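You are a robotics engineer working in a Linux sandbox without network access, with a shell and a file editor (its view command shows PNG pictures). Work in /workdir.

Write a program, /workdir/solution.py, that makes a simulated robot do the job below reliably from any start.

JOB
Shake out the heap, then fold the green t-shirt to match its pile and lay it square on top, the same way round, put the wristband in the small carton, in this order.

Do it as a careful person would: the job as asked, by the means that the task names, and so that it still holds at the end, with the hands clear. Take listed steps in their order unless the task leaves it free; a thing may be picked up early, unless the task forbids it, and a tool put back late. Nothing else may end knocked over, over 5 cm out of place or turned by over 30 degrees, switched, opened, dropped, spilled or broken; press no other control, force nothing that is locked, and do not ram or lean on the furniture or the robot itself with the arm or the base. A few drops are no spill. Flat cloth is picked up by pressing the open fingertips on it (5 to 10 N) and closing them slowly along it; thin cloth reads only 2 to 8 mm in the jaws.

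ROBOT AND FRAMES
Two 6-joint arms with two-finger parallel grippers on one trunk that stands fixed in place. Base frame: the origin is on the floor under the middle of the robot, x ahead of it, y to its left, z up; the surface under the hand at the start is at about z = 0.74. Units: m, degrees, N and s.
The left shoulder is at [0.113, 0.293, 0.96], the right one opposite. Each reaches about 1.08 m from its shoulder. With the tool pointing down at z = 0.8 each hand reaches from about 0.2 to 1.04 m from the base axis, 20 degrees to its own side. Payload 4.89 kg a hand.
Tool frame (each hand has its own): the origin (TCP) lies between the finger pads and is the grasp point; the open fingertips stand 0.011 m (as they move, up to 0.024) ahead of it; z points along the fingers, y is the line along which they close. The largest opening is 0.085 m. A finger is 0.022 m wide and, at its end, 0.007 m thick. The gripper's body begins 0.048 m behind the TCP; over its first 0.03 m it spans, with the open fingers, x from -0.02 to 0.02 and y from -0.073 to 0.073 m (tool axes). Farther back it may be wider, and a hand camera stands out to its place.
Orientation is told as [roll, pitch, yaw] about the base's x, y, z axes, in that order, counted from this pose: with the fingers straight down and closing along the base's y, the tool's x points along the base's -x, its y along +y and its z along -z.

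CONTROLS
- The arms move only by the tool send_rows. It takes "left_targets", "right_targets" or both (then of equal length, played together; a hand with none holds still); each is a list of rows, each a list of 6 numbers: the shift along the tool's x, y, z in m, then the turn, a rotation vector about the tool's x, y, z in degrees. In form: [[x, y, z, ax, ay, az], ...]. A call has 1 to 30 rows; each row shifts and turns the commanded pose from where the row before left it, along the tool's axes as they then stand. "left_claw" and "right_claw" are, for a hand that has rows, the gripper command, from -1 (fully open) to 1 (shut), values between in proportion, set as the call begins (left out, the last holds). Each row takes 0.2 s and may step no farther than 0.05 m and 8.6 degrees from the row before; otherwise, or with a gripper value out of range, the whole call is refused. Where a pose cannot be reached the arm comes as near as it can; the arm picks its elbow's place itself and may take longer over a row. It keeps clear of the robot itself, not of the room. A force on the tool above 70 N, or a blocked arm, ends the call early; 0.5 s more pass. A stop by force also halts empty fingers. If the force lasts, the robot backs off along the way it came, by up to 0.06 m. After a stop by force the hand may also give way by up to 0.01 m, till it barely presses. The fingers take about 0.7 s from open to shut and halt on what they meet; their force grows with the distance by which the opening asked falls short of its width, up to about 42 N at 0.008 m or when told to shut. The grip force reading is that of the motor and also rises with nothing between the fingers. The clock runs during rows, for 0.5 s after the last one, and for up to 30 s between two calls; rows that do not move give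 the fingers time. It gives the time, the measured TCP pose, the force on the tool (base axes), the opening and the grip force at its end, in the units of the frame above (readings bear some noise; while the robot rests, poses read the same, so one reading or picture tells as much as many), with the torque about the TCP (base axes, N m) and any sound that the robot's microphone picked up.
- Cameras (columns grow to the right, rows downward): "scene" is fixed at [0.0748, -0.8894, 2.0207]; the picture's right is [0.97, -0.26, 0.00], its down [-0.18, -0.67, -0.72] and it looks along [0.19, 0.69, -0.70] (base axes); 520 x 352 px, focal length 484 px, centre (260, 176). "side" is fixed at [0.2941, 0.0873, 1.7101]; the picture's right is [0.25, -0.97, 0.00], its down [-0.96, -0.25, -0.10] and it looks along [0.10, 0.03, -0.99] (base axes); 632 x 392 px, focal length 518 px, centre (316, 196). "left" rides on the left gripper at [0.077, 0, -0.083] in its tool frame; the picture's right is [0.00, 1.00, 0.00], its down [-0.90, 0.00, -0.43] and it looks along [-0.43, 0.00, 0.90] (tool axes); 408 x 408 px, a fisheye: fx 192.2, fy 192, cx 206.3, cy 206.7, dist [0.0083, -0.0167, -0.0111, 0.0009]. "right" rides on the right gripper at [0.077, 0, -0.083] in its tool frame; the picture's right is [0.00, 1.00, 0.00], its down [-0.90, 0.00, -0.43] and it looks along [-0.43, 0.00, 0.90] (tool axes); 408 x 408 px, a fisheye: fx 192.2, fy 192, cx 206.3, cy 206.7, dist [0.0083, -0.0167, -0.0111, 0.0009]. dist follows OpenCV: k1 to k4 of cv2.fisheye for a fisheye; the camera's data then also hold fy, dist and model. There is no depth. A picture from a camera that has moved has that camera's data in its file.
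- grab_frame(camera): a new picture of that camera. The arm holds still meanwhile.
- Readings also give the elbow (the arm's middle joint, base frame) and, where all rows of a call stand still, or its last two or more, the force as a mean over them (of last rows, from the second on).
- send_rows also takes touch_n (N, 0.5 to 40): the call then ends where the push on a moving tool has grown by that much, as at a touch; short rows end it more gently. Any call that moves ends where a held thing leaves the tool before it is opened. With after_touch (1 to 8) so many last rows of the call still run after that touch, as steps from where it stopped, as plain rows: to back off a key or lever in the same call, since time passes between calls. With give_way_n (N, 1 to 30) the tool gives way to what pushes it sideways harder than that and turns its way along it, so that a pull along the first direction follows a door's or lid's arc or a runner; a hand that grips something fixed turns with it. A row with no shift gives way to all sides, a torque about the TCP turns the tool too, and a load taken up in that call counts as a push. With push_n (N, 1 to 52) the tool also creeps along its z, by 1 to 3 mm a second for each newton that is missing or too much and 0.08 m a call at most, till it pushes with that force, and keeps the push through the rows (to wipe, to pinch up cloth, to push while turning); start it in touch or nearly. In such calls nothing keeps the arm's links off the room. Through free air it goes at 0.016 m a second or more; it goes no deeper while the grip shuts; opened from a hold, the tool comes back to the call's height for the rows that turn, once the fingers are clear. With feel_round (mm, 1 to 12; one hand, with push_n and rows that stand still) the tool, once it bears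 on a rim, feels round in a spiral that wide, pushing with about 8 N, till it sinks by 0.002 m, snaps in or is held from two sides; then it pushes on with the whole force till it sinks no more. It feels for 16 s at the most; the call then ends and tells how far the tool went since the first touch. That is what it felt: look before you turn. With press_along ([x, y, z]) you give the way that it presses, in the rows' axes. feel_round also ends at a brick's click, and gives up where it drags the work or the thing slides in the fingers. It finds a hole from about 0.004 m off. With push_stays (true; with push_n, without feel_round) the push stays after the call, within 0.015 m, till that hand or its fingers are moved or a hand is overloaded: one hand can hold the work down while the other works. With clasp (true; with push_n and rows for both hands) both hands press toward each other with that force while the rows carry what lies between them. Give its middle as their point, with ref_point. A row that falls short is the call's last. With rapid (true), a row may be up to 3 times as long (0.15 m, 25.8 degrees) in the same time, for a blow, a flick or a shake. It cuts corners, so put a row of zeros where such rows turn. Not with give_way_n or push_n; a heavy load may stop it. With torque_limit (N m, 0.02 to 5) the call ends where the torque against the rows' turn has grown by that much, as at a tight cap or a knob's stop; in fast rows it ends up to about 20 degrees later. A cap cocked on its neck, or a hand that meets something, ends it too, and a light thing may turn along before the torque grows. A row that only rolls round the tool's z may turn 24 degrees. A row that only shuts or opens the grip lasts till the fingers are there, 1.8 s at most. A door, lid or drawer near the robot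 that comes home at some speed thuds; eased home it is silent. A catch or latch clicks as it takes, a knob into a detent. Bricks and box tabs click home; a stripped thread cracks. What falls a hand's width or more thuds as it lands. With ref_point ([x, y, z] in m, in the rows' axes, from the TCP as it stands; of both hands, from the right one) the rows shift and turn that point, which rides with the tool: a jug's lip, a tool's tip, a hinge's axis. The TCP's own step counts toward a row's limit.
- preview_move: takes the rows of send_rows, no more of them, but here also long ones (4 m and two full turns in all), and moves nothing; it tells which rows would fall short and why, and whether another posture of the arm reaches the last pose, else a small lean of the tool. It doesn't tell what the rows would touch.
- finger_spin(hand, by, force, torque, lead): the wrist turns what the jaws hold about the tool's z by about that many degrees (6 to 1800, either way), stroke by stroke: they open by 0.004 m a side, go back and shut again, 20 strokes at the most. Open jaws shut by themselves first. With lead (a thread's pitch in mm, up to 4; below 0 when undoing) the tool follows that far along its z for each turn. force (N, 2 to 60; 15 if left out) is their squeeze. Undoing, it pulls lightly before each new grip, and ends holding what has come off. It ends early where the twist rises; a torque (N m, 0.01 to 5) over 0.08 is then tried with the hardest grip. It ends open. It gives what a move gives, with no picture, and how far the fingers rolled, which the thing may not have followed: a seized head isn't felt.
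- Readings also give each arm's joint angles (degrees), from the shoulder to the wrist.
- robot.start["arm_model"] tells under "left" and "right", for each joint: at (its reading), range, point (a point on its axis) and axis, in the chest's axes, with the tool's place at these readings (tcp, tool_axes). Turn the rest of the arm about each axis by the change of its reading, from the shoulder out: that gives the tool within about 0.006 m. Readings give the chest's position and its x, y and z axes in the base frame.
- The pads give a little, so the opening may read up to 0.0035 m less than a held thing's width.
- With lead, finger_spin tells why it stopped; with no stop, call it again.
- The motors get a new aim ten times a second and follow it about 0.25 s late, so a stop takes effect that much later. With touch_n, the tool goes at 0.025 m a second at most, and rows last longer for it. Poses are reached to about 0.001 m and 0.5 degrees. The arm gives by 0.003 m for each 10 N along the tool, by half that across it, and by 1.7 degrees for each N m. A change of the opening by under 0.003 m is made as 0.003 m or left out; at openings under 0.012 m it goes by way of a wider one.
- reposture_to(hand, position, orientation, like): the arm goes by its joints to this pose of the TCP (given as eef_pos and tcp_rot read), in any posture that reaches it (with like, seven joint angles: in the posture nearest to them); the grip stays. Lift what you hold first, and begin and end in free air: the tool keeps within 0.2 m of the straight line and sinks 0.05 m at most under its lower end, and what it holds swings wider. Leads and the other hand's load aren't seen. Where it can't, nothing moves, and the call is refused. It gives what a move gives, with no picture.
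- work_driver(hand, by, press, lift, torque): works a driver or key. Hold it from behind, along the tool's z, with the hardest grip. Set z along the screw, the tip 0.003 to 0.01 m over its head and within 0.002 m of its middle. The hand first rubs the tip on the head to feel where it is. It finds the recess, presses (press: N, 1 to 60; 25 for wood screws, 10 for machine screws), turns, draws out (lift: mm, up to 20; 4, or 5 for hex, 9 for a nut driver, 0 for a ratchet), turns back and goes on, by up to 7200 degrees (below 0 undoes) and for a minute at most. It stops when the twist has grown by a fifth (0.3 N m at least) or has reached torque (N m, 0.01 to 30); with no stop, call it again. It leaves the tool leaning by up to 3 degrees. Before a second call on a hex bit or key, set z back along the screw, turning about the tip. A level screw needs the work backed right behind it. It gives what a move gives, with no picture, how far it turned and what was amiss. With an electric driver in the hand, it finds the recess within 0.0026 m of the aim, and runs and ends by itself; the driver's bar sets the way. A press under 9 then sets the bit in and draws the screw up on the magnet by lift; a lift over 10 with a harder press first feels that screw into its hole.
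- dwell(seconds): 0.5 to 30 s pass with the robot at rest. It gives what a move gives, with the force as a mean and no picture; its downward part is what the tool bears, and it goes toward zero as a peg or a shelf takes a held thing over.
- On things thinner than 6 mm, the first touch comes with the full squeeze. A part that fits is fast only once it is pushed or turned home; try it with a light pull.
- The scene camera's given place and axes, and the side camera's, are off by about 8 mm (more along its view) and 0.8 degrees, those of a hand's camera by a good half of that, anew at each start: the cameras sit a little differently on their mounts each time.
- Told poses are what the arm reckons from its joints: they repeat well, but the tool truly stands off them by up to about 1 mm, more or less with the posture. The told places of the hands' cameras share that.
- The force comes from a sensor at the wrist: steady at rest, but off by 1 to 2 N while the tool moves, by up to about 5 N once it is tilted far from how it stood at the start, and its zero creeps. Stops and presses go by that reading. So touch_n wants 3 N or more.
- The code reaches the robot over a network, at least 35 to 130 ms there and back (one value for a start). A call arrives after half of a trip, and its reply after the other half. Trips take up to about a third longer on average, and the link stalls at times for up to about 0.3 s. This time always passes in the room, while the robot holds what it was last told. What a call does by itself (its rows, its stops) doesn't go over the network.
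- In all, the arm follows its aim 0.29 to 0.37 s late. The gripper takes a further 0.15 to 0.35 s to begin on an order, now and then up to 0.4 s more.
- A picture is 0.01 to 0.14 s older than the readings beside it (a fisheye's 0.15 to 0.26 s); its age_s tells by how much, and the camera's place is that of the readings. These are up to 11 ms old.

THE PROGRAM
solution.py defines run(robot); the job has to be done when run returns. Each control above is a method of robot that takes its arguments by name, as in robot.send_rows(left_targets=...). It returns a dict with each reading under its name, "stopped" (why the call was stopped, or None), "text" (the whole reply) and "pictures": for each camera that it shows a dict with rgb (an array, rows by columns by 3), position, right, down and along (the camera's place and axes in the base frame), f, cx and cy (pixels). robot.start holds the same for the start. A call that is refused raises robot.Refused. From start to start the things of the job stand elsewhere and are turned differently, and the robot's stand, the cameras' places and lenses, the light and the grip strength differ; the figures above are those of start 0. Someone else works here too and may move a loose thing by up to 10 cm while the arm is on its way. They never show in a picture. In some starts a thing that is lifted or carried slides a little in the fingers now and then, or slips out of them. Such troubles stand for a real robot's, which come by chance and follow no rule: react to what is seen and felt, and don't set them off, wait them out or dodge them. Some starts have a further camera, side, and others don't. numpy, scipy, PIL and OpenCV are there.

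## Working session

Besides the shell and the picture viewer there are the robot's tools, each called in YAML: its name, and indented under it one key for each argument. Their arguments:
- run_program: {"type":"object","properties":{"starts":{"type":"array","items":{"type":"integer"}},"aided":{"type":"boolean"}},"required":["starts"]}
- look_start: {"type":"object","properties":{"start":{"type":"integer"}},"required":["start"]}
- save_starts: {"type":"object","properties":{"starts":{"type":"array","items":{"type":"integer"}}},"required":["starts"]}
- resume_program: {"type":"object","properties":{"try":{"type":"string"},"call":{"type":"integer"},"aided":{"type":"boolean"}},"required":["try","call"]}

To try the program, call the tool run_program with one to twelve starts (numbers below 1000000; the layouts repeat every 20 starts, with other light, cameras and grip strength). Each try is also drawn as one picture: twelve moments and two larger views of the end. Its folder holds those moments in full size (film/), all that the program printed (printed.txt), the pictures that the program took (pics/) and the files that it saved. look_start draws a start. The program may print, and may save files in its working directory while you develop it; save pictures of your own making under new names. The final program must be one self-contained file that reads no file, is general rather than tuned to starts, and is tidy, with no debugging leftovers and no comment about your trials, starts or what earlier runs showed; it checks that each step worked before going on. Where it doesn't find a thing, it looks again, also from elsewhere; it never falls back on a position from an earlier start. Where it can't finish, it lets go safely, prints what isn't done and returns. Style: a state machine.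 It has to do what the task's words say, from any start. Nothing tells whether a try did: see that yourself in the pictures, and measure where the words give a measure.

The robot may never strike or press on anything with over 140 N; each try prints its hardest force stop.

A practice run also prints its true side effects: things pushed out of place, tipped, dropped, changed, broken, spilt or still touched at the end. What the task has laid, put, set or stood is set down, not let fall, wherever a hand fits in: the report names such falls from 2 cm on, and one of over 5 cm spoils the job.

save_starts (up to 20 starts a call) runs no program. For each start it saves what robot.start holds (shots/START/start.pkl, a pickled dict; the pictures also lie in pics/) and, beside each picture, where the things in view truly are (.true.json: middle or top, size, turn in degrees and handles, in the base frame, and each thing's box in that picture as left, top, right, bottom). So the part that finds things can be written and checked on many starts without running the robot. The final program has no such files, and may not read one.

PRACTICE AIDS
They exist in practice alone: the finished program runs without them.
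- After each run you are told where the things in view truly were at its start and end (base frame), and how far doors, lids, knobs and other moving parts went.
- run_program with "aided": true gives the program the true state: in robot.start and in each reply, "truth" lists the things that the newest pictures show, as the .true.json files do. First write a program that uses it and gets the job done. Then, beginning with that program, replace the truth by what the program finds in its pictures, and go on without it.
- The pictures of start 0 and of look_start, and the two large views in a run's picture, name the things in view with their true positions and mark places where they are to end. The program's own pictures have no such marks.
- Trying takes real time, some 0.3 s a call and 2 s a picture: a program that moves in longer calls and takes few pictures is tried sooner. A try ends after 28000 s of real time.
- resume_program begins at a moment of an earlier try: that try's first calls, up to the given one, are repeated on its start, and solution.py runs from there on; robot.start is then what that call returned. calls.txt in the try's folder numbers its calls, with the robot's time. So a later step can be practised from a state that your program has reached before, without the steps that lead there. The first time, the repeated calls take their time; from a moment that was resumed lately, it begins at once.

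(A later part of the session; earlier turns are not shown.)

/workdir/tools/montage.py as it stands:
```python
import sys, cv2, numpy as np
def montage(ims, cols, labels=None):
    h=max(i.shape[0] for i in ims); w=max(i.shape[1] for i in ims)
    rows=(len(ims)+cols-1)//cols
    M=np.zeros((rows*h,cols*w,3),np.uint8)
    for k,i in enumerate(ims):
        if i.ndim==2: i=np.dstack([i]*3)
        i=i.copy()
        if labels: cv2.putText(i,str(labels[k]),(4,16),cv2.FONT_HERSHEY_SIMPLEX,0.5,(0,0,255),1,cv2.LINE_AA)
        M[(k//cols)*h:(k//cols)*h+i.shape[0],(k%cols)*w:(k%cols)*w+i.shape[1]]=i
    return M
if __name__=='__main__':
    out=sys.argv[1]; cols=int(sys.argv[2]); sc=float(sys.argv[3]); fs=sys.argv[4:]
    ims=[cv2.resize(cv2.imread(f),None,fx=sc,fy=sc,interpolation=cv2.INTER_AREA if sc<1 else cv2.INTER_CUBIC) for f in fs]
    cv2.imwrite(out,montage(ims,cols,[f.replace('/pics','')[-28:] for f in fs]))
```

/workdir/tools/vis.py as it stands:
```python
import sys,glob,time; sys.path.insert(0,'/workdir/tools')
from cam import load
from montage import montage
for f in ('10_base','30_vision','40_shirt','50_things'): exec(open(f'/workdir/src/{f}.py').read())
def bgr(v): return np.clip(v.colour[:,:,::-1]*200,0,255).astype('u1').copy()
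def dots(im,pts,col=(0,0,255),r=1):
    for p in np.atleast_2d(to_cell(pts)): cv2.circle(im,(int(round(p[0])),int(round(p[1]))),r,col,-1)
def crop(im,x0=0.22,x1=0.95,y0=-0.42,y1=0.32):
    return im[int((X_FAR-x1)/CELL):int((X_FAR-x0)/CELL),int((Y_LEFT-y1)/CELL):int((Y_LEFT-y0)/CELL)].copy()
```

```bash
cd /workdir; grep -n "152\|least_bend\|angles\[2\]" src/*.py tmp/src_ctx4/*.py; cat dev/probe_stack.py | head -60; for s in 5 7 8 9 12 15 17 19; do echo "--- $s"; grep -v "^    #\|truth" runs/022_start$s/log.txt | cut -c1-220 | grep -v "^pile\|^line\|^== shake\|^== pull\|^== assess\|^assess\|^span"; done
```

```text
src/20_motion.py:46:    def solve(self, position, axes, angles, least_bend=12.0):
src/20_motion.py:52:                return angles if least_bend < angles[2] < 152.0 else None
src/20_motion.py:113:        angles = self.arm[hand].solve(*pose, self.arm[hand].home * [0, 1, 1, 1, 1, 0], least_bend=20.0)
tmp/src_ctx4/20_motion.py:46:    def solve(self, position, axes, angles, least_bend=12.0):
tmp/src_ctx4/20_motion.py:52:                return angles if angles[2] > least_bend else None
tmp/src_ctx4/20_motion.py:113:        angles = self.arm[hand].solve(*pose, self.arm[hand].home * [0, 1, 1, 1, 1, 0], least_bend=20.0)


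def run(robot):
    J=Job(robot); J.draw=lambda *a,**k:None; J.arms.truth=None; J.debug=lambda h:None
    near,mid=0.18,-0.04
    J.room.near,J.room.far,J.room.left=near,near+0.8,mid+0.59; J.middle=mid
    J.pile_size,J.pile_top=np.array([0.209,0.233]),0.781
    J.arms.move({h:J.look_pose(h) for h in HANDS},step=FAST)
    half=np.array([(0.105,0),(0.105,0.24)]); fr=Frame((0.52,-0.1),0)
    P=patches(filled(fr.world(np.vstack([half,mirrored(half)[::-1]]))),0)[0]
    J.find_shirt=lambda *a:P; J.find_pile=lambda:True; J.pinch=lambda *a,**k:None; J.check_grip=lambda *a:None
    for pile,yaw in (((0.365,-0.432),-6),((0.363,-0.447),7),((0.345,-0.429),3),((0.365,-0.46),25),((0.35,-0.47),-12),((0.392,-0.433),0),((0.40,-0.46),25),((0.405,-0.451),-1),((0.419,-0.432),16),((0.427,-0.438),-13),((0.436,-0.425),26),((0.44,-0.335),-4),((0.48,-0.45),9)):
        say("=====",pile,yaw); J.pile=Frame(pile,yaw)
        try: J.stack(); say("ok")
        except Setback as e: say("SETBACK",e); J.let_go()
--- 5
variant {}
== survey t 0.0 calls 0
room {'table': np.float64(0.73967), 'near': 0.1860000044107437, 'far': 0.9860000044107438, 'left': 0.5379999876022339} middle -0.05560655850947066 left 0.23053978462031494 pile top 0.767
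== spread t 85.1 calls 50
flat? 0 [0.169 0.164 0.165 0.164 0.162 0.17 ] -0.006 [1.4  1.15]
== fold_side t 112.7 calls 63
hands ('left', 'right')
moved [0.001 0.007] -0.1 crease 0.105 [-9, -8, -9, -10, -9, -10, -9, -11, -10, -9, -10, -9, -8, -7, -6, -5, -6, -5, -4, -3]
== fold_side t 130.2 calls 72
hands ('right', 'left')
moved [ 0.005 -0.011] 1.6 crease 0.105 [-6, -6, -5, -5, -5, -6, -4, -2, -1, -1, -1, 0, 0, 0, 0, 1, 1, 0, 0, 0]
== fold_hem t 151.9 calls 81
strip [ 0.524 -0.073] 1.9 [0.197 0.465] 0.891
SETBACK the right hand can't reach [ 0.35 -0.15  0.83]
== spread t 378.4 calls 198
--- 7
variant {}
== survey t 0.0 calls 0
room {'table': np.float64(0.7396100000000001), 'near': 0.23399999737739563, 'far': 1.0339999973773957, 'left': 0.5460000038146973} middle -0.02825288692141653 left 0.22704204939783623 pile top 0.777
== spread t 80.9 calls 46
flat? 3 [0.172 0.176 0.17  0.169 0.172 0.167] 0.003 [0.72 1.45]
== fold_side t 108.2 calls 59
hands ('left', 'right')
moved [0.003 0.006] -0.2 crease 0.106 [-1, -3, -5, -7, -7, -8, -10, -10, -8, -8, -7, -7, -9, -7, -7, -6, -6, -8, -8, -8]
== fold_side t 125.0 calls 68
hands ('right', 'left')
moved [ 0.001 -0.009] 1.0 crease 0.106 [-1, 1, 2, 2, 2, 4, 5, 5, 7, 7, 8, 8, 8, 8, 8, 9, 9, 9, 9, 8]
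== fold_hem t 143.1 calls 77
strip [ 0.535 -0.025] 2.6 [0.211 0.481] 0.877
== stack t 161.2 calls 85
package [ 0.415 -0.028] 4.2 [0.208 0.235] 0.903
sticks [0.006 0.004 0.003 0.01 ]
lean 5
== inspect t 188.7 calls 100
beyond l f r n [0.018 0.015 0.003 0.005] sticks [0.014 0.006 0.006 0.001] print 1122 [ 0.002 -0.018]
TRUE pile [0.436, -0.425, 0.771] 26.0 centre [6, 5] corners [[97, -95], [-85, -113], [-109, 117], [107, 121]] neck [-20, 125] z 0.798 0.823 0.776 own [[102, 101], [-43, 87], [20, 49], [42, 38]]
== unstack t 188.7 calls 102
== spread t 287.5 calls 150
flat? -2 [0.16  0.175 0.168 0.169 0.17  0.164] 0.005 [0.89 1.43]
== fold_side t 317.4 calls 164
hands ('left', 'right')
moved [ 0.002 -0.   ] 0.2 crease 0.106 [4, 1, -1, -3, -5, -5, -7, -7, -5, -6, -6, -6, -6, -5, -5, -5, -5, -3, -3, -3]
== fold_side t 339.0 calls 173
hands ('right', 'left')
moved [ 0.003 -0.007] 0.6 crease 0.106 [6, 4, 5, 5, 7, 6, 7, 8, 10, 10, 10, 9, 9, 8, 9, 11, 9, 10, 8, 7]
== fold_hem t 355.5 calls 182
strip [ 0.528 -0.004] -2.1 [0.224 0.478] 0.848
== stack t 373.2 calls 190
package [0.415 0.008] -4.2 [0.219 0.233] 0.891
sticks [0.007 0.003 0.007 0.004]
lean 5
== inspect t 401.3 calls 205
beyond l f r n [ 0.012  0.02   0.026 -0.002] sticks [0.007 0.009 0.008 0.001] print 1008 [ 0.003 -0.015]
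TRUE pile [0.436, -0.425, 0.771] 26.0 centre [-3, 11] corners [[98, -94], [-89, -100], [-129, 109], [112, 116]] neck [10, 127] z 0.795 0.816 0.772 own [[25, 110], [-91, 72], [-8, 110], [4, 43]]
== unstack t 401.3 calls 207
--- 8
variant {}
== survey t 0.0 calls 0
room {'table': np.float64(0.7396300000000001), 'near': 0.25, 'far': 1.05, 'left': 0.5360000133514404} middle -0.06247961488805502 left 0.225421035462002 pile top 0.778
== spread t 53.5 calls 31
flat? -1 [0.161 0.172 0.168 0.167 0.167 0.165] -0.009 [0.92 1.37]
== fold_side t 81.4 calls 44
hands ('left', 'right')
moved [0.003 0.001] 0.6 crease 0.107 [-5, -2, 0, -1, -2, -1, 0, 1, 3, 4, 3, 4, 3, 4, 3, 3, 4, 3, 2, 1]
== fold_side t 99.1 calls 53
hands ('right', 'left')
SETBACK the left hand can't reach [ 0.72 -0.21  0.87]
== spread t 99.1 calls 55
== spread t 167.1 calls 85
flat? 17 [0.292 0.151 0.175 0.189 0.138 0.125] -0.013 [2.45 0.  ]
== spread t 199.2 calls 98
flat? 2 [0.218 0.142 0.167 0.176 0.131 0.09 ] -0.017 [1.35 0.  ]
== spread t 308.9 calls 145
flat? 3 [0.174 0.161 0.167 0.164 0.161 0.176] -0.005 [1.38 0.98]
== fold_side t 342.6 calls 158
hands ('left', 'right')
moved [ 0.002 -0.002] 1.1 crease 0.107 [2, 2, -1, -5, -8, -8, -9, -10, -6, -5, -4, -5, -4, -4, -3, -3, -1, 0, 0, -1]
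== fold_side t 360.3 calls 167
hands ('right', 'left')
moved [ 0.003 -0.002] -0.4 crease 0.107 [-3, -2, -3, -3, -4, -5, -6, -5, -4, -4, -3, -3, -3, -2, -2, -1, -1, -1, 0, 0]
== fold_hem t 377.4 calls 176
strip [ 0.553 -0.086] 3.6 [0.212 0.467] 0.869
SETBACK the right hand can't reach [ 0.38 -0.16  0.83]
--- 9
variant {}
== survey t 0.0 calls 0
room {'table': np.float64(0.7401000000000001), 'near': 0.23999999463558197, 'far': 1.039999994635582, 'left': 0.5419999957084656} middle -0.043412081787154166 left 0.2216204215264988 pile top 0.768
== spread t 94.9 calls 53
flat? -4 [0.169 0.17  0.17  0.168 0.169 0.175] -0.002 [0.76 1.2 ]
== fold_side t 125.5 calls 66
hands ('left', 'right')
moved [ 0.002 -0.001] 0.9 crease 0.105 [-2, -2, -1, -3, -3, -5, -4, -3, -3, -3, -3, -3, -3, -4, -5, -5, -6, -6, -6, -6]
== fold_side t 141.9 calls 75
hands ('right', 'left')
moved [ 0.004 -0.01 ] 1.0 crease 0.105 [-2, -1, -1, -3, -2, -2, -4, -2, -1, -1, 0, 2, 2, 3, 1, 1, 2, 2, 4, 5]
== fold_hem t 162.3 calls 84
strip [ 0.528 -0.053] -2.9 [0.211 0.482] 0.851
== stack t 180.4 calls 92
package [ 0.402 -0.048] -0.7 [0.208 0.233] 0.894
sticks [0.006 0.001 0.005 0.008]
lean 5
== inspect t 206.7 calls 107
beyond l f r n [ 0.002  0.004 -0.003  0.016] sticks [0.007 0.006 0.001 0.004] print 914 [ 0.009 -0.029]
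TRUE pile [0.426, -0.437, 0.771] -12.0 centre [1, -7] corners [[-95, -109], [-97, 112], [98, 106], [87, -111]] neck [-9, 112] z 0.797 0.821 0.783 own [[21, 74], [-48, 91], [25, 30], [-3, 36]]
== take_band t 206.7 calls 109
carton [0.458 0.304] [0.121 0.1  ] 4 [None, [0.456, 0.303, 0.765]]
wristband [0.359 0.329] [0.053 0.057] -33 [[0.358, 0.327, 0.765]]
wristband [0.365 0.328] [0.057 0.068] -27 [[0.358, 0.327, 0.765]]
SETBACK the left hand can't reach [0.37 0.33 0.78]
== take_band t 218.0 calls 118
carton [0.456 0.306] [0.124 0.101] 4 [None, [0.456, 0.303, 0.765]]
wristband [0.36  0.329] [0.052 0.064] -27 [[0.358, 0.327, 0.765]]
wristband [0.365 0.328] [0.057 0.067] -27 [[0.358, 0.327, 0.765]]
SETBACK the left hand can't reach [0.36 0.33 0.78]
== take_band t 228.8 calls 127
carton [0.461 0.305] [0.135 0.099] 4 [None, [0.456, 0.303, 0.765]]
wristband [0.361 0.328] [0.068 0.052] 0 [[0.358, 0.327, 0.765]]
wristband [0.365 0.328] [0.058 0.066] 28 [[0.358, 0.327, 0.765]]
SETBACK the left hand can't reach [0.37 0.33 0.78]
== take_band t 237.7 calls 136
carton [0.458 0.304] [0.121 0.099] 4 [None, [0.456, 0.303, 0.765]]
wristband [0.359 0.329] [0.053 0.056] -18 [[0.358, 0.327, 0.765]]
wristband [0.365 0.328] [0.057 0.067] -24 [[0.358, 0.327, 0.765]]
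SETBACK the left hand can't reach [0.37 0.33 0.78]
== take_band t 246.8 calls 145
carton [0.456 0.306] [0.124 0.102] 4 [None, [0.456, 0.303, 0.765]]
wristband [0.361 0.329] [0.053 0.064] -27 [[0.358, 0.327, 0.765]]
wristband [0.365 0.328] [0.058 0.066] 27 [[0.358, 0.327, 0.765]]
SETBACK the left hand can't reach [0.37 0.33 0.78]
== take_band t 257.8 calls 154
carton [0.46  0.305] [0.134 0.099] 4 [None, [0.456, 0.303, 0.765]]
wristband [0.36  0.328] [0.068 0.053] 18 [[0.358, 0.327, 0.765]]
wristband [0.365 0.328] [0.058 0.066] 27 [[0.358, 0.327, 0.765]]
SETBACK the left hand can't reach [0.36 0.33 0.78]
== take_band t 266.6 calls 163
carton [0.458 0.304] [0.121 0.099] 4 [None, [0.456, 0.303, 0.765]]
wristband [0.36  0.329] [0.053 0.057] -14 [[0.358, 0.327, 0.765]]
wristband [0.365 0.328] [0.058 0.066] 27 [[0.358, 0.327, 0.765]]
SETBACK the left hand can't reach [0.37 0.33 0.78]
== take_band t 275.7 calls 172
carton [0.456 0.306] [0.123 0.101] 4 [None, [0.456, 0.303, 0.765]]
wristband [0.36  0.329] [0.052 0.064] -26 [[0.358, 0.327, 0.765]]
wristband [0.365 0.328] [0.059 0.066] 29 [[0.358, 0.327, 0.765]]
SETBACK the left hand can't reach [0.36 0.33 0.78]
== take_band t 284.7 calls 181
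--- 12
variant {}
== survey t 0.0 calls 0
room {'table': np.float64(0.73899), 'near': 0.24400000274181366, 'far': 1.0440000027418137, 'left': 0.5339999794960022} middle -0.05357901227399725 left 0.2348419473186132 pile top 0.767
== spread t 56.5 calls 33
flat? 1 [0.16  0.169 0.162 0.162 0.165 0.161] -0.02 [0.91 1.26]
== spread t 87.9 calls 45
flat? 31 [0.283 0.154 0.154 0.197 0.108 0.116] -0.003 [1.47 0.  ]
== spread t 158.3 calls 76
flat? -2 [0.166 0.168 0.164 0.161 0.163 0.167] -0.012 [1.15 1.24]
== fold_side t 186.9 calls 89
hands ('left', 'right')
moved [0.004 0.007] -0.3 crease 0.104 [-3, -3, -4, -6, -8, -8, -9, -9, -9, -10, -10, -10, -8, -7, -7, -7, -6, -6, -4, -3]
== fold_side t 203.8 calls 98
hands ('right', 'left')
SETBACK the left hand can't reach [ 0.71 -0.21  0.87]
== spread t 276.9 calls 136
flat? 1 [0.164 0.164 0.162 0.162 0.165 0.155] -0.01 [1.06 0.68]
== fold_side t 305.9 calls 148
hands ('left', 'right')
moved [0.003 0.009] -0.8 crease 0.104 [-5, -6, -6, -7, -8, -9, -10, -9, -8, -7, -7, -7, -4, -3, -4, -5, -5, -2, -1, 1]
== fold_side t 323.3 calls 157
hands ('right', 'left')
moved [ 0.006 -0.004] -0.1 crease 0.104 [1, 0, 1, 0, -1, 0, 1, 2, 1, 0, 1, 1, 0, -1, -1, -3, -4, -5, -6, -7]
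== fold_hem t 339.2 calls 166
strip [ 0.527 -0.055] 0.8 [0.206 0.472] 0.854
SETBACK the right hand can't reach [ 0.31 -0.12  0.78]
--- 15
variant {}
== survey t 0.0 calls 0
room {'table': np.float64(0.74049), 'near': 0.1979999989271164, 'far': 0.9979999989271164, 'left': 0.5440000295639038} middle -0.031319010447700496 left 0.2524296925617657 pile top 0.768
== spread t 73.8 calls 43
flat? 1 [0.173 0.174 0.172 0.171 0.172 0.174] 0.006 [1.32 1.09]
== fold_side t 99.9 calls 55
hands ('left', 'right')
moved [0.001 0.007] -0.6 crease 0.106 [-9, -8, -9, -8, -9, -9, -8, -9, -8, -7, -6, -5, -4, -3, -2, -1, -2, -1, 0, -1]
== fold_side t 116.2 calls 64
hands ('right', 'left')
moved [ 0.004 -0.008] 0.4 crease 0.106 [-1, 0, -1, -2, -3, -1, -2, -1, 0, 0, 1, 1, 1, 2, 3, 3, 4, 5, 4, 3]
== fold_hem t 132.1 calls 73
strip [ 0.539 -0.027] 0.6 [0.202 0.482] 0.902
== stack t 149.2 calls 81
package [ 0.419 -0.026] -1.4 [0.199 0.236] 0.929
sticks [0.002 0.001 0.004 0.008]
SETBACK it slipped out of the fingers
time_s: 166.2
left_eef_pos: [0.5351, -0.3725, 1.0458]
left_tcp_rot: [-0.1, -25.1, -97.5]
left_contact_force: [0.3, 0.7, 0.8]
left_wrist_torque: [-0.05, 0.02, 0.01]
left_gripper_width: 0.0
left_gripper_force: 15.4
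left_joint angles: [45.6, 55.2, 0.0, 29.7, 101.0, 70.5, -49.1]
left_elbow: [0.299, 0.1659, 1.2019]
right_eef_pos: [0.5131, -0.5296, 0.8619]
right_tcp_rot: [0.2, -20.1, 82.4]
right_contact_force: [-0.8, 0.5, -0.5]
right_wrist_torque: [-0.01, -0.13, -0.02]
right_gripper_width: 0.003
right_gripper_force: 21.7
right_joint angles: [-39.6, 10.9, 0.0, 122.4, 122.2, 73.2, -123.6]
right_elbow: [0.1269, -0.466, 1.3769]
right joints allow a turn about the tool's z of: [290.0, -50.0]
chest position: [0.0001, 0.0002, 0.9598]
chest axes: [[1.0, 0.0, 0.0], [0.0, 1.0, -0.0001], [0.0, 0.0001, 1.0]]
stopped in row 4 (left hand): the held thing left the tool; the commanded pose is now the measured one
SETBACK the cloth was missed
time_s: 198.1
left_eef_pos: [0.4774, 0.3436, 1.0992]
left_tcp_rot: [0.0, 0.1, 0.3]
left_contact_force: [-0.6, -0.1, 0.2]
left_wrist_torque: [0.02, -0.08, 0.01]
left_gripper_width: 0.0455
left_gripper_force: 0.1
left_joint angles: [-8.1, -11.9, 0.0, 106.9, 95.0, 90.0, -7.8]
left_elbow: [-0.0261, 0.4012, 1.376]
right_eef_pos: [0.5732, -0.3363, 0.8654]
right_tcp_rot: [0.0, -0.2, -4.2]
right_contact_force: [-0.4, 0.3, -0.1]
right_wrist_torque: [-0.04, -0.05, -0.02]
right_gripper_width: 0.0
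right_gripper_force: 17.9
right_joint angles: [-5.7, 15.2, 0.0, 117.0, 132.3, 90.0, -1.5]
right_elbow: [0.1711, -0.424, 1.3699]
right joints allow a turn about the tool's z of: [170.0, -170.0]
chest position: [0.0002, 0.0001, 0.9598]
chest axes: [[1.0, 0.0001, -0.0001], [-0.0001, 1.0, 0.0001], [0.0001, -0.0001, 1.0]]
stopped in row 3 (right hand): the held thing left the tool; the commanded pose is now the measured one
SETBACK stopped in row 3 (right hand): the held thing left the tool; the commanded pose is now the measured one
SETBACK the cloth was missed
SETBACK the cloth was missed
SETBACK the cloth was missed
SETBACK the cloth was missed
SETBACK the cloth was missed
time_s: 299.9
left_eef_pos: [0.4783, 0.3419, 1.0992]
left_tcp_rot: [-0.1, 0.1, 0.3]
left_contact_force: [0.0, 0.5, 0.0]
left_mean force: [-0.15, 0.22, 0.09]
left_wrist_torque: [-0.06, 0.02, 0.01]
left_gripper_width: 0.0455
left_gripper_force: 0.0
left_joint angles: [-7.8, -11.7, 0.0, 106.8, 95.0, 90.0, -7.5]
left_elbow: [-0.0239, 0.401, 1.376]
right_eef_pos: [0.5366, -0.5868, 0.7645]
right_tcp_rot: [0.0, 0.0, -9.1]
right_contact_force: [-0.1, 0.3, 1.5]
right_mean force: [-1.73, 1.37, 6.83]
right_wrist_torque: [-0.07, -0.04, 0.02]
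right_gripper_width: 0.0
right_gripper_force: 17.9
right_joint angles: [-34.7, 25.8, 0.0, 123.1, 148.9, 90.0, -25.6]
right_elbow: [0.216, -0.5199, 1.3429]
right joints allow a turn about the tool's z of: [200.0, -150.0]
chest position: [0.0001, 0.0002, 0.9598]
chest axes: [[1.0, 0.0, 0.0], [0.0, 1.0, -0.0001], [0.0, 0.0001, 1.0]]
stops so far: 1, the hardest at 70 N
stopped in row 1 (right hand): the force on the tool passed its limit at 70 N (the readings are from after the stop); the commanded pose is now the measured one
SETBACK stopped in row 1 (right hand): the force on the tool passed its limit at 70 N (the readings are from after the stop); the commanded pose is now the measured one
SETBACK the cloth was missed
time_s: 333.7
left_eef_pos: [0.4766, 0.3424, 1.0994]
left_tcp_rot: [0.0, 0.1, 0.3]
left_contact_force: [0.2, 0.6, 0.2]
left_mean force: [0.03, 0.64, 0.09]
left_wrist_torque: [-0.09, 0.05, -0.01]
left_gripper_width: 0.0455
left_gripper_force: 0.0
left_joint angles: [-7.9, -12.0, 0.0, 107.0, 95.0, 90.0, -7.7]
left_elbow: [-0.0262, 0.401, 1.3761]
right_eef_pos: [0.5382, -0.5874, 0.7646]
right_tcp_rot: [-0.1, -0.1, -0.2]
right_contact_force: [-0.5, 0.2, 1.4]
right_mean force: [-1.2, 0.87, 6.66]
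right_wrist_torque: [-0.04, -0.13, 0.01]
right_gripper_width: 0.0
right_gripper_force: 17.5
right_joint angles: [-34.6, 25.9, 0.0, 123.0, 149.1, 90.0, -34.5]
right_elbow: [0.2169, -0.52, 1.3419]
right joints allow a turn about the tool's z of: [210.0, -140.0]
chest position: [0.0001, 0.0001, 0.9598]
chest axes: [[1.0, 0.0, 0.0], [0.0, 1.0, -0.0001], [0.0, 0.0001, 1.0]]
stops so far: 1, the hardest at 70 N
stopped in row 1 (right hand): the held thing left the tool; the commanded pose is now the measured one
SETBACK stopped in row 1 (right hand): the held thing left the tool; the commanded pose is now the measured one
SETBACK the cloth was missed
time_s: 367.2
left_eef_pos: [0.4768, 0.3422, 1.0995]
left_tcp_rot: [-0.1, 0.1, 0.3]
left_contact_force: [-0.4, 0.5, 0.5]
left_mean force: [-0.17, 0.17, -0.02]
left_wrist_torque: [-0.07, -0.04, 0.01]
left_gripper_width: 0.0455
left_gripper_force: 0.1
left_joint angles: [-7.9, -11.9, 0.0, 106.9, 94.9, 90.0, -7.6]
left_elbow: [-0.026, 0.4009, 1.3761]
right_eef_pos: [0.5369, -0.5877, 0.7645]
right_tcp_rot: [0.0, -0.2, -8.8]
right_contact_force: [-1.2, 0.5, 1.6]
right_mean force: [-1.93, 1.13, 6.85]
right_wrist_torque: [-0.06, -0.1, 0.0]
right_gripper_width: 0.0
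right_gripper_force: 15.5
right_joint angles: [-34.8, 25.8, 0.0, 123.2, 149.2, 89.9, -26.0]
right_elbow: [0.2159, -0.52, 1.342]
right joints allow a turn about the tool's z of: [200.0, -150.0]
chest position: [0.0001, 0.0001, 0.9598]
chest axes: [[1.0, 0.0, 0.0001], [0.0, 1.0, -0.0001], [-0.0001, 0.0001, 1.0]]
stops so far: 2, the hardest at 70 N
stopped in row 1 (right hand): the force on the tool passed its limit at 70 N (the readings are from after the stop); the commanded pose is now the measured one
SETBACK stopped in row 1 (right hand): the force on the tool passed its limit at 70 N (the readings are from after the stop); the commanded pose is now the measured one
SETBACK the cloth was missed
SETBACK the cloth was missed
--- 17
variant {}
== survey t 0.0 calls 0
room {'table': np.float64(0.74042), 'near': 0.1940000057220459, 'far': 0.9940000057220459, 'left': 0.527999997138977} middle -0.06295936137532576 left 0.19808127629567418 pile top 0.771
== spread t 155.9 calls 83
flat? -4 [0.162 0.168 0.168 0.169 0.17  0.162] -0.011 [0.63 1.22]
== fold_side t 186.7 calls 96
hands ('left', 'right')
moved [-0.    -0.002] 0.6 crease 0.106 [-11, -5, -1, -3, -3, -2, -2, 0, 0, -1, -1, -2, -5, -8, -10, -14, -16, -15, -14, -14]
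== fold_side t 206.7 calls 105
hands ('right', 'left')
moved [ 0.004 -0.005] 0.2 crease 0.106 [10, 11, 11, 9, 9, 9, 7, 9, 8, 9, 12, 13, 13, 13, 13, 13, 13, 13, 13, 13]
== fold_hem t 223.3 calls 114
strip [ 0.52  -0.078] -4.0 [0.218 0.486] 0.844
SETBACK the right hand can't reach [ 0.32 -0.13  0.83]
== spread t 278.4 calls 142
flat? 0 [0.167 0.163 0.166 0.165 0.161 0.164] -0.022 [0.98 1.06]
== spread t 349.6 calls 174
flat? -2 [0.17  0.161 0.166 0.164 0.165 0.176] -0.013 [0.93 1.03]
== spread t 420.2 calls 205
flat? -8 [0.164 0.172 0.167 0.167 0.171 0.169] -0.004 [0.52 1.38]
--- 19
variant {}
== survey t 0.0 calls 0
room {'table': np.float64(0.7396), 'near': 0.22599999606609344, 'far': 1.0259999960660935, 'left': 0.5479999780654907} middle -0.07263538019362123 left 0.20485042242037516 pile top 0.782
== spread t 95.8 calls 50
flat? -3 [0.177 0.173 0.172 0.172 0.172 0.174] 0.015 [0.81 1.39]
== fold_side t 123.8 calls 63
hands ('left', 'right')
moved [0.002 0.001] 1.0 crease 0.108 [-5, -6, -6, -8, -9, -11, -10, -10, -10, -10, -9, -9, -10, -8, -7, -6, -5, -6, -8, -8]
== fold_side t 141.7 calls 72
hands ('right', 'left')
moved [ 0.004 -0.012] 1.0 crease 0.108 [7, 6, 6, 7, 8, 7, 8, 8, 9, 10, 11, 14, 13, 13, 13, 13, 14, 14, 13, 14]
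== fold_hem t 159.1 calls 81
strip [ 0.527 -0.085] -1.3 [0.218 0.49 ] 0.874
SETBACK the right hand can't reach [ 0.34 -0.15  0.83]
== spread t 172.7 calls 91
== spread t 241.2 calls 121
flat? 0 [0.177 0.171 0.169 0.171 0.173 0.175] 0.016 [0.65 1.13]
== fold_side t 267.9 calls 133
hands ('left', 'right')
moved [0.    0.001] 0.9 crease 0.108 [-13, -10, -12, -13, -12, -13, -14, -14, -11, -11, -10, -11, -11, -12, -11, -11, -12, -11, -12, -14]
== fold_side t 285.6 calls 142
hands ('right', 'left')
moved [ 0.008 -0.013] 0.3 crease 0.108 [-4, -3, -5, -5, -6, -5, -5, -5, -4, -3, -3, -1, -2, -4, -5, -4, -4, -4, -5, -5]
== fold_hem t 309.0 calls 154
strip [ 0.531 -0.094] 1.3 [0.203 0.493] 0.85
SETBACK the right hand can't reach [ 0.34 -0.16  0.83]
== spread t 323.0 calls 164
== spread t 389.2 calls 194
flat? 1 [0.177 0.167 0.169 0.168 0.167 0.181] 0.013 [1.21 1.16]
== fold_side t 416.8 calls 207
hands ('left', 'right')
moved [ 0.002 -0.001] 0.9 crease 0.108 [-14, -11, -11, -12, -12, -12, -12, -11, -11, -11, -12, -12, -12, -11, -9, -9, -8, -8, -8, -9]
== fold_side t 433.7 calls 216
hands ('right', 'left')
time_s: 440.7
left_eef_pos: [0.7231, -0.2482, 0.7906]
left_tcp_rot: [-7.2, -6.9, 2.9]
left_contact_force: [1.0, 0.6, 0.2]
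left_wrist_torque: [-0.09, 0.1, -0.05]
left_gripper_width: 0.0
left_gripper_force: 35.3
left_joint angles: [36.7, 72.8, 0.0, 28.1, 110.8, 88.8, 39.3]
left_elbow: [0.3812, 0.1721, 1.0861]
right_eef_pos: [0.4079, -0.3189, 0.7669]
right_tcp_rot: [-0.2, -0.5, 2.1]
right_contact_force: [1.0, 0.6, 2.4]
right_wrist_torque: [-0.06, 0.11, 0.0]
right_gripper_width: 0.0019
right_gripper_force: 44.3
right_joint angles: [-5.4, 12.9, 0.0, 146.3, 159.7, 90.1, -7.5]
right_elbow: [0.1551, -0.4218, 1.3739]
left joints allow a turn about the tool's z of: [210.0, -130.0]
chest position: [-0.0001, 0.0001, 0.96]
chest axes: [[1.0, 0.0, -0.0001], [0.0, 1.0, -0.0001], [0.0001, 0.0001, 1.0]]
stopped in row 1 (left hand): the held thing left the tool; the commanded pose is now the measured one
SETBACK stopped in row 1 (left hand): the held thing left the tool; the commanded pose is now the measured one
== spread t 448.6 calls 226
flat? -1 [0.148 0.17  0.165 0.167 0.172 0.168] -0.024 [0.   1.28]
```

```bash
cd /workdir; cat tmp/t11.py; cat tmp/t20.py; python tmp/t11.py 022 2 3 4 18
```

```text
exec(open('/workdir/tools/vis.py').read())
import re,pickle,os,json
run=sys.argv[1]; ims=[];lab=[]
for d in sorted(glob.glob(f'runs/{run}_*'),key=lambda d:int(d.split('start')[1])):
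    if len(sys.argv)>2 and d.split('start')[1] not in sys.argv[2:]: continue
    for f in sorted(glob.glob(d+'/v*a.png')):
        im=cv2.imread(f); ims.append(cv2.resize(im[:,60:-40],None,fx=0.55,fy=0.55,interpolation=cv2.INTER_AREA)); lab.append(d.split('start')[1]+' '+f.split('/')[-1][:-4])
cv2.imwrite('tmp/m.png',montage(ims,9,lab)); print(len(ims))
# transitions: what each hand held in pull_apart, and what assess made of it
import sys,glob,re,numpy as np
for d in sorted(glob.glob(f'/workdir/runs/{sys.argv[1]}_*'),key=lambda d:int(d.split('start')[1])):
    L=open(d+'/log.txt').read().split('\n')
    blocks=[];cur=None
    for l in L:
        if l.startswith('=='): cur=[l]; blocks.append(cur)
        elif cur is not None: cur.append(l)
    print(d.split('/')[-1])
    for k,b in enumerate(blocks):
        name=b[0].split()[1]
        if name!='assess': continue
        prev=blocks[k-1]; pn=prev[0].split()[1]; nxt=blocks[k+1][0].split()[1] if k+1<len(blocks) else '-'
        T=[l for l in b if l.strip().startswith('truth')]
        a=[l for l in b if l.startswith('assess')]; f=[l for l in b if l.startswith('flat?')]
        if not a: continue
        t=eval(T[0].strip()[6:]) if T else {}
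        held=''
        if pn in('pull_apart','shake') and 'own_corners' in t:
            m=[l for l in prev if l.startswith('    #')][-2]
            for h in 'rl':
                g=re.search(h+r' (\[[^\]]*\])',m)
                if g:
                    p=np.array(eval(g.group(1)))[:2]; c=np.array(t['own_corners'])[:,:2]; dd=np.linalg.norm(c-p,axis=1)
                    held+=' %s:%s(%2d)'%(h,['H0','H1','S1','S0'][dd.argmin()],100*dd.min())
        line=[l for l in blocks[k-1 if pn=='shake' else k-2] if l.startswith('line')] if pn in('pull_apart','shake') else []
        print('  %-10s %-18s %-10s open %.2f | %s -> %s %s'%(pn,held,line[0] if line else '',t.get('lies_open',0),a[0][7:].replace('costs ','').replace('face_up ',''),nxt,f[0] if f else ''))
43
```

View /workdir/tmp/m.png

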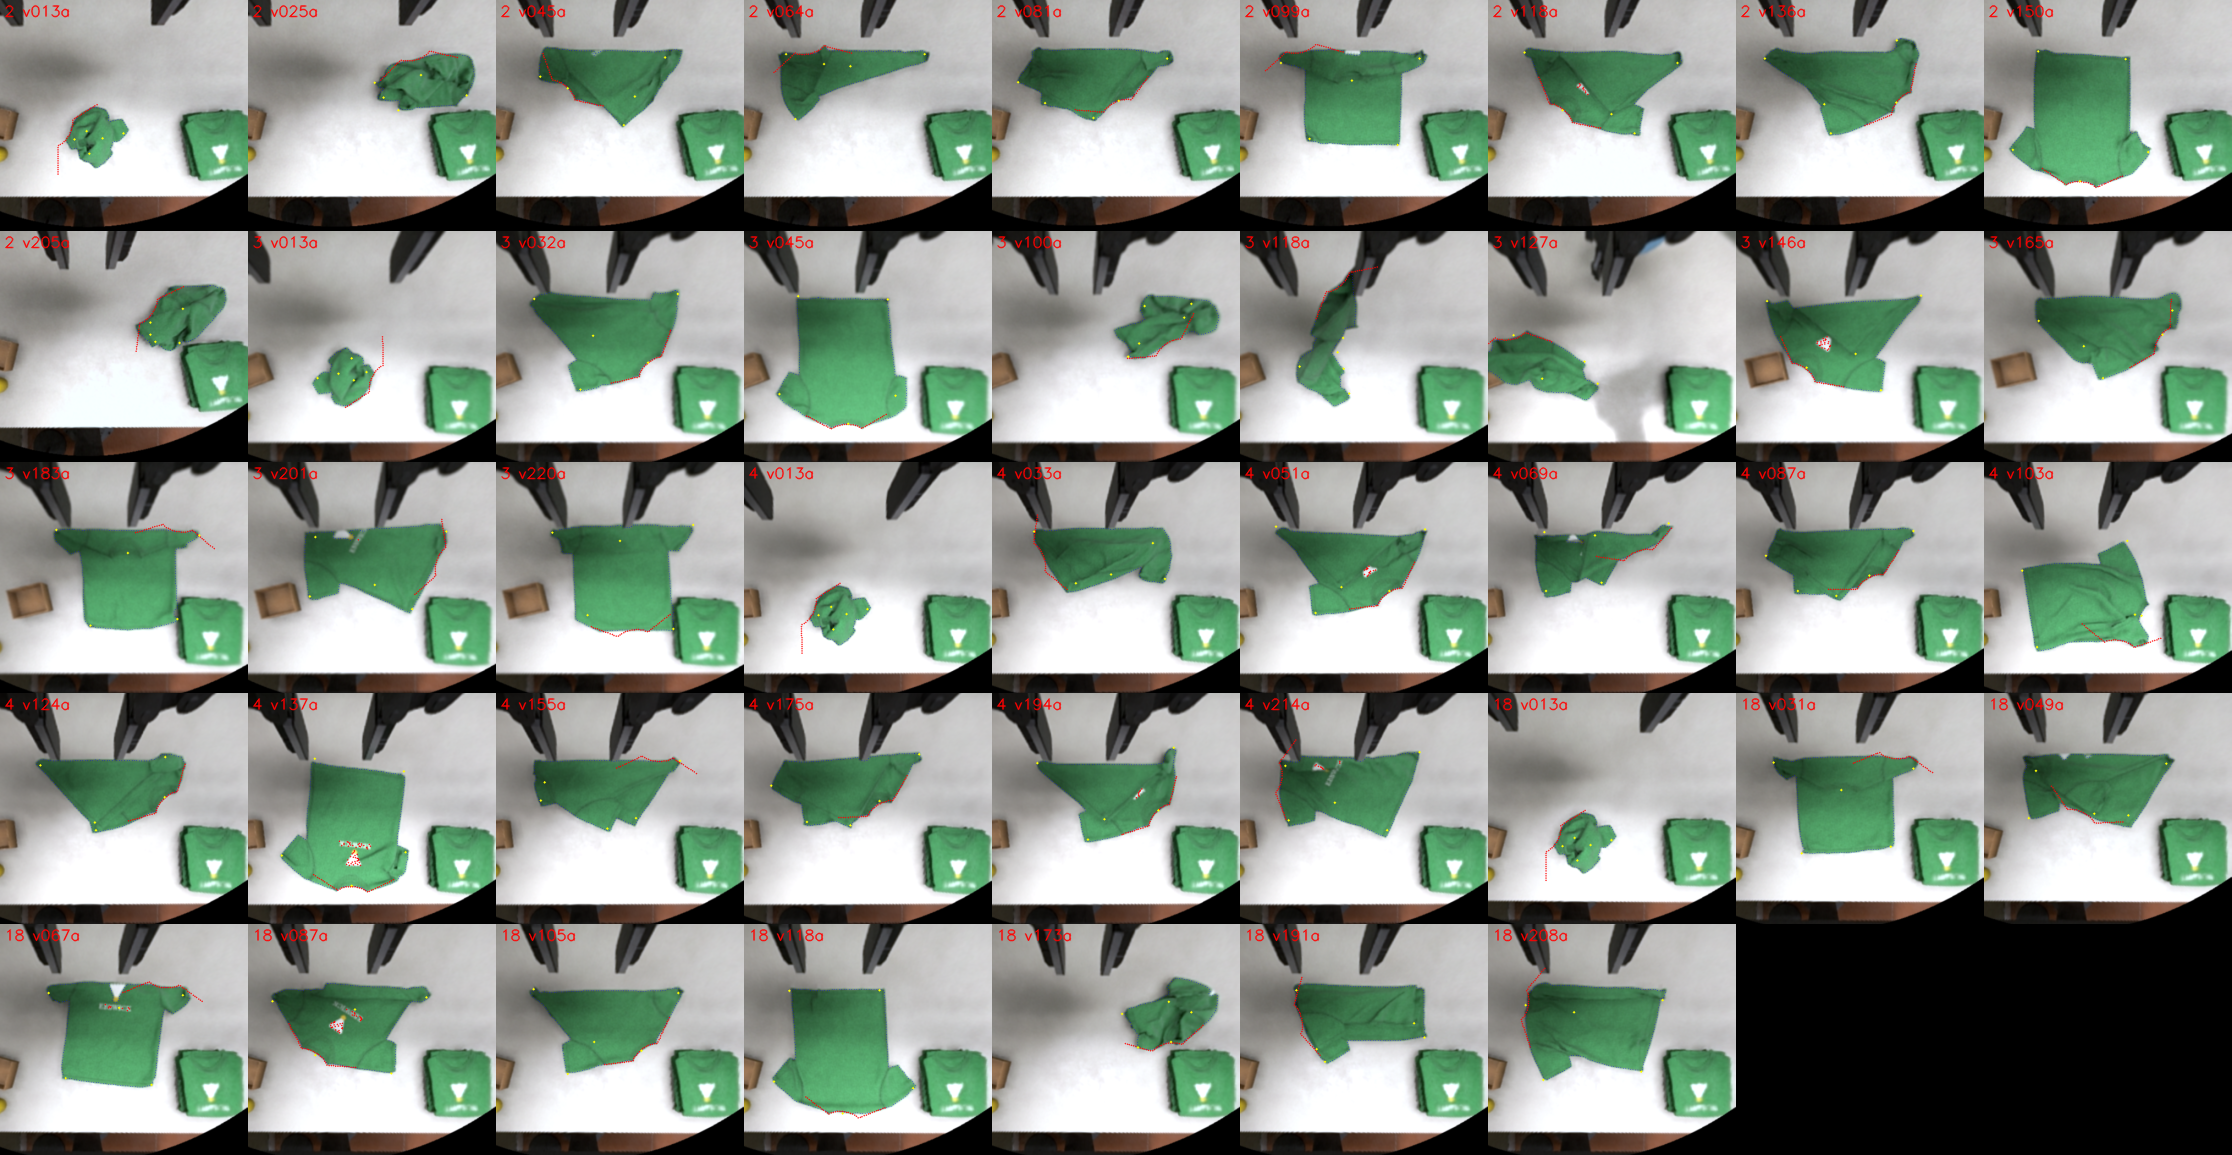

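```bash
cd /workdir; for s in 2 3 4 18; do echo "--- $s"; grep -v "^    #\|truth" runs/022_start$s/log.txt | cut -c1-220 | grep -v "^pile\|^line\|^== shake\|^== pull\|^== assess\|^assess\|^span\|^left_\|^right_\|^chest\|^room\|^hands"; done; cat tmp/t16.py; python tmp/t16.py 022 2 3 7 9 18
```

```text
--- 2
variant {}
== survey t 0.0 calls 0
== spread t 268.5 calls 136
flat? -1 [0.173 0.173 0.174 0.173 0.171 0.171] 0.01 [1.24 1.05]
== fold_side t 297.5 calls 150
moved [0.002 0.004] 0.3 crease 0.107 [-8, -5, -6, -6, -8, -9, -9, -10, -9, -9, -9, -8, -8, -8, -6, -5, -4, -5, -5, -5]
== fold_side t 314.8 calls 159
moved [ 0.005 -0.005] 0.4 crease 0.107 [4, 5, 6, 7, 8, 7, 8, 9, 10, 11, 11, 12, 11, 10, 11, 10, 9, 9, 8, 7]
== fold_hem t 331.8 calls 168
strip [ 0.576 -0.041] 0.2 [0.21 0.49] 0.886
== stack t 348.8 calls 176
package [ 0.458 -0.043] 0.2 [0.21  0.236] 0.914
sticks [0.004 0.002 0.002 0.003]
lean 5
== inspect t 375.7 calls 191
beyond l f r n [0.042 0.025 0.022 0.014] sticks [0.027 0.012 0.008 0.008] print 893 [-0.022 -0.023]
TRUE pile [0.475, -0.447, 0.771] 9.0 centre [-2, 10] corners [[-79, -121], [-130, 81], [151, 109], [84, -85]] neck [-56, 124] z 0.792 0.818 0.779 own [[93, 116], [-74, 82], [-13, 67], [90, 125]]
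== unstack t 375.7 calls 193
--- 3
variant {}
== survey t 0.0 calls 0
== spread t 50.3 calls 32
flat? 1 [0.167 0.177 0.167 0.167 0.169 0.161] 0.003 [1.08 0.86]
== fold_side t 76.4 calls 45
moved [0.003 0.003] 0.4 crease 0.105 [5, 5, 4, 2, 1, 1, 0, 0, 3, 3, 4, 4, 5, 5, 6, 6, 7, 7, 8, 6]
== fold_side t 94.6 calls 54
moved [ 0.002 -0.012] 1.0 crease 0.105 [-13, -13, -13, -13, -13, -13, -12, -13, -12, -12, -12, -12, -12, -10, -8, -8, -6, -6, -4, -5]
== fold_hem t 111.4 calls 63
strip [ 0.527 -0.043] 2.2 [0.201 0.479] 0.884
== stack t 129.7 calls 71
package [ 0.399 -0.049] 1.7 [0.2   0.237] 0.934
sticks [0.005 0.001 0.003 0.002]
lean 10
== inspect t 156.9 calls 86
beyond l f r n [-0.004  0.001 -0.002  0.023] sticks [0.002 0.004 0.002 0.004] print 1012 [-0.012 -0.048]
TRUE pile [0.392, -0.433, 0.771] 0.0 centre [-6, -13] corners [[81, -115], [-92, -118], [-99, 105], [87, 92]] neck [-14, 99] z 0.799 0.82 0.783 own [[40, 100], [-47, 89], [-27, 41], [-51, 24]]
== unstack t 156.9 calls 88
SETBACK it slipped out of the fingers
time_s: 224.5
right joints allow a turn about the tool's z of: [220.0, -120.0]
stopped in row 1 (right hand): the held thing left the tool; the commanded pose is now the measured one
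SETBACK stopped in row 1 (right hand): the held thing left the tool; the commanded pose is now the measured one
flat? 12 [0.169 0.184 0.189 0.288 0.    0.   ] -0.064 [0.09 0.01]
--- 4
variant {}
== survey t 0.0 calls 0
== spread t 161.5 calls 87
== spread t 230.7 calls 124
--- 18
variant {}
== survey t 0.0 calls 0
== spread t 214.5 calls 105
flat? 2 [0.166 0.169 0.167 0.169 0.17  0.167] -0.01 [1.04 1.27]
== fold_side t 245.5 calls 118
moved [0.003 0.002] 0.1 crease 0.106 [-3, 0, 1, 1, 1, -1, 0, -4, -3, -2, -1, -1, -1, -1, -1, 0, -2, -2, 0, 0]
== fold_side t 263.1 calls 127
moved [ 0.003 -0.005] -0.2 crease 0.106 [-5, -6, -4, -4, -2, -1, 0, 1, 2, 2, 1, 2, 2, 4, 4, 6, 6, 6, 6, 5]
== fold_hem t 279.7 calls 136
strip [ 0.545 -0.036] 1.3 [0.204 0.463] 0.925
== stack t 297.7 calls 144
package [ 0.432 -0.044] 2.4 [0.201 0.24 ] 0.947
sticks [0.001 0.002 0.001 0.007]
lean 5
== inspect t 324.5 calls 159
beyond l f r n [0.035 0.018 0.011 0.014] sticks [0.011 0.007 0.008 0.004] print 903 [-0.024 -0.023]
TRUE pile [0.423, -0.423, 0.771] 3.0 centre [9, 2] corners [[-90, -121], [-94, 136], [114, 124], [109, -85]] neck [-37, 133] z 0.794 0.818 0.773 own [[105, 100], [-58, 65], [45, 46], [63, 77]]
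== unstack t 324.5 calls 161
# fold stages: one row per start: flat, after fold 1, after fold 2, package, on pile
import sys,glob,cv2,re,os
sys.path.insert(0,'/workdir/tools')
from montage import montage
run=sys.argv[1]; starts=sys.argv[2:]
dirs=[f'/workdir/runs/{run}_start{s}' for s in starts] or sorted(glob.glob(f'/workdir/runs/{run}_*'),key=lambda d:int(d.split('start')[1]))
ims=[];lab=[]
for d in dirs:
    fs=sorted(glob.glob(d+'/v*.png'))
    g=[f for f in fs if f.endswith('g.png')]
    if len(g)<2: continue
    n=int(os.path.basename(g[1])[1:4])
    after=[f for f in fs if int(os.path.basename(f)[1:4])>n and re.match(r'v\d+\.png',os.path.basename(f))][:1]
    p=[f for f in fs if f.endswith('p.png')][:1]; i=[f for f in fs if f.endswith('i.png')][:1]
    for f,box in zip([g[0],g[1]]+(after or [None])+(p or [None])+(i or [None]),[(80,400,100,420)]*3+[(190,400,150,360),(170,380,330,540)]):
        if f is None: ims.append(0*ims[-1]); lab.append(''); continue
        im=cv2.imread(f)[box[0]:box[1],box[2]:box[3]]
        ims.append(cv2.resize(im,(320,320),interpolation=cv2.INTER_CUBIC)); lab.append(d.split('start')[1]+' '+f.split('/')[-1][:-4])
cv2.imwrite('/workdir/tmp/m.png',montage(ims,5,lab)); print(len(ims))
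25
```

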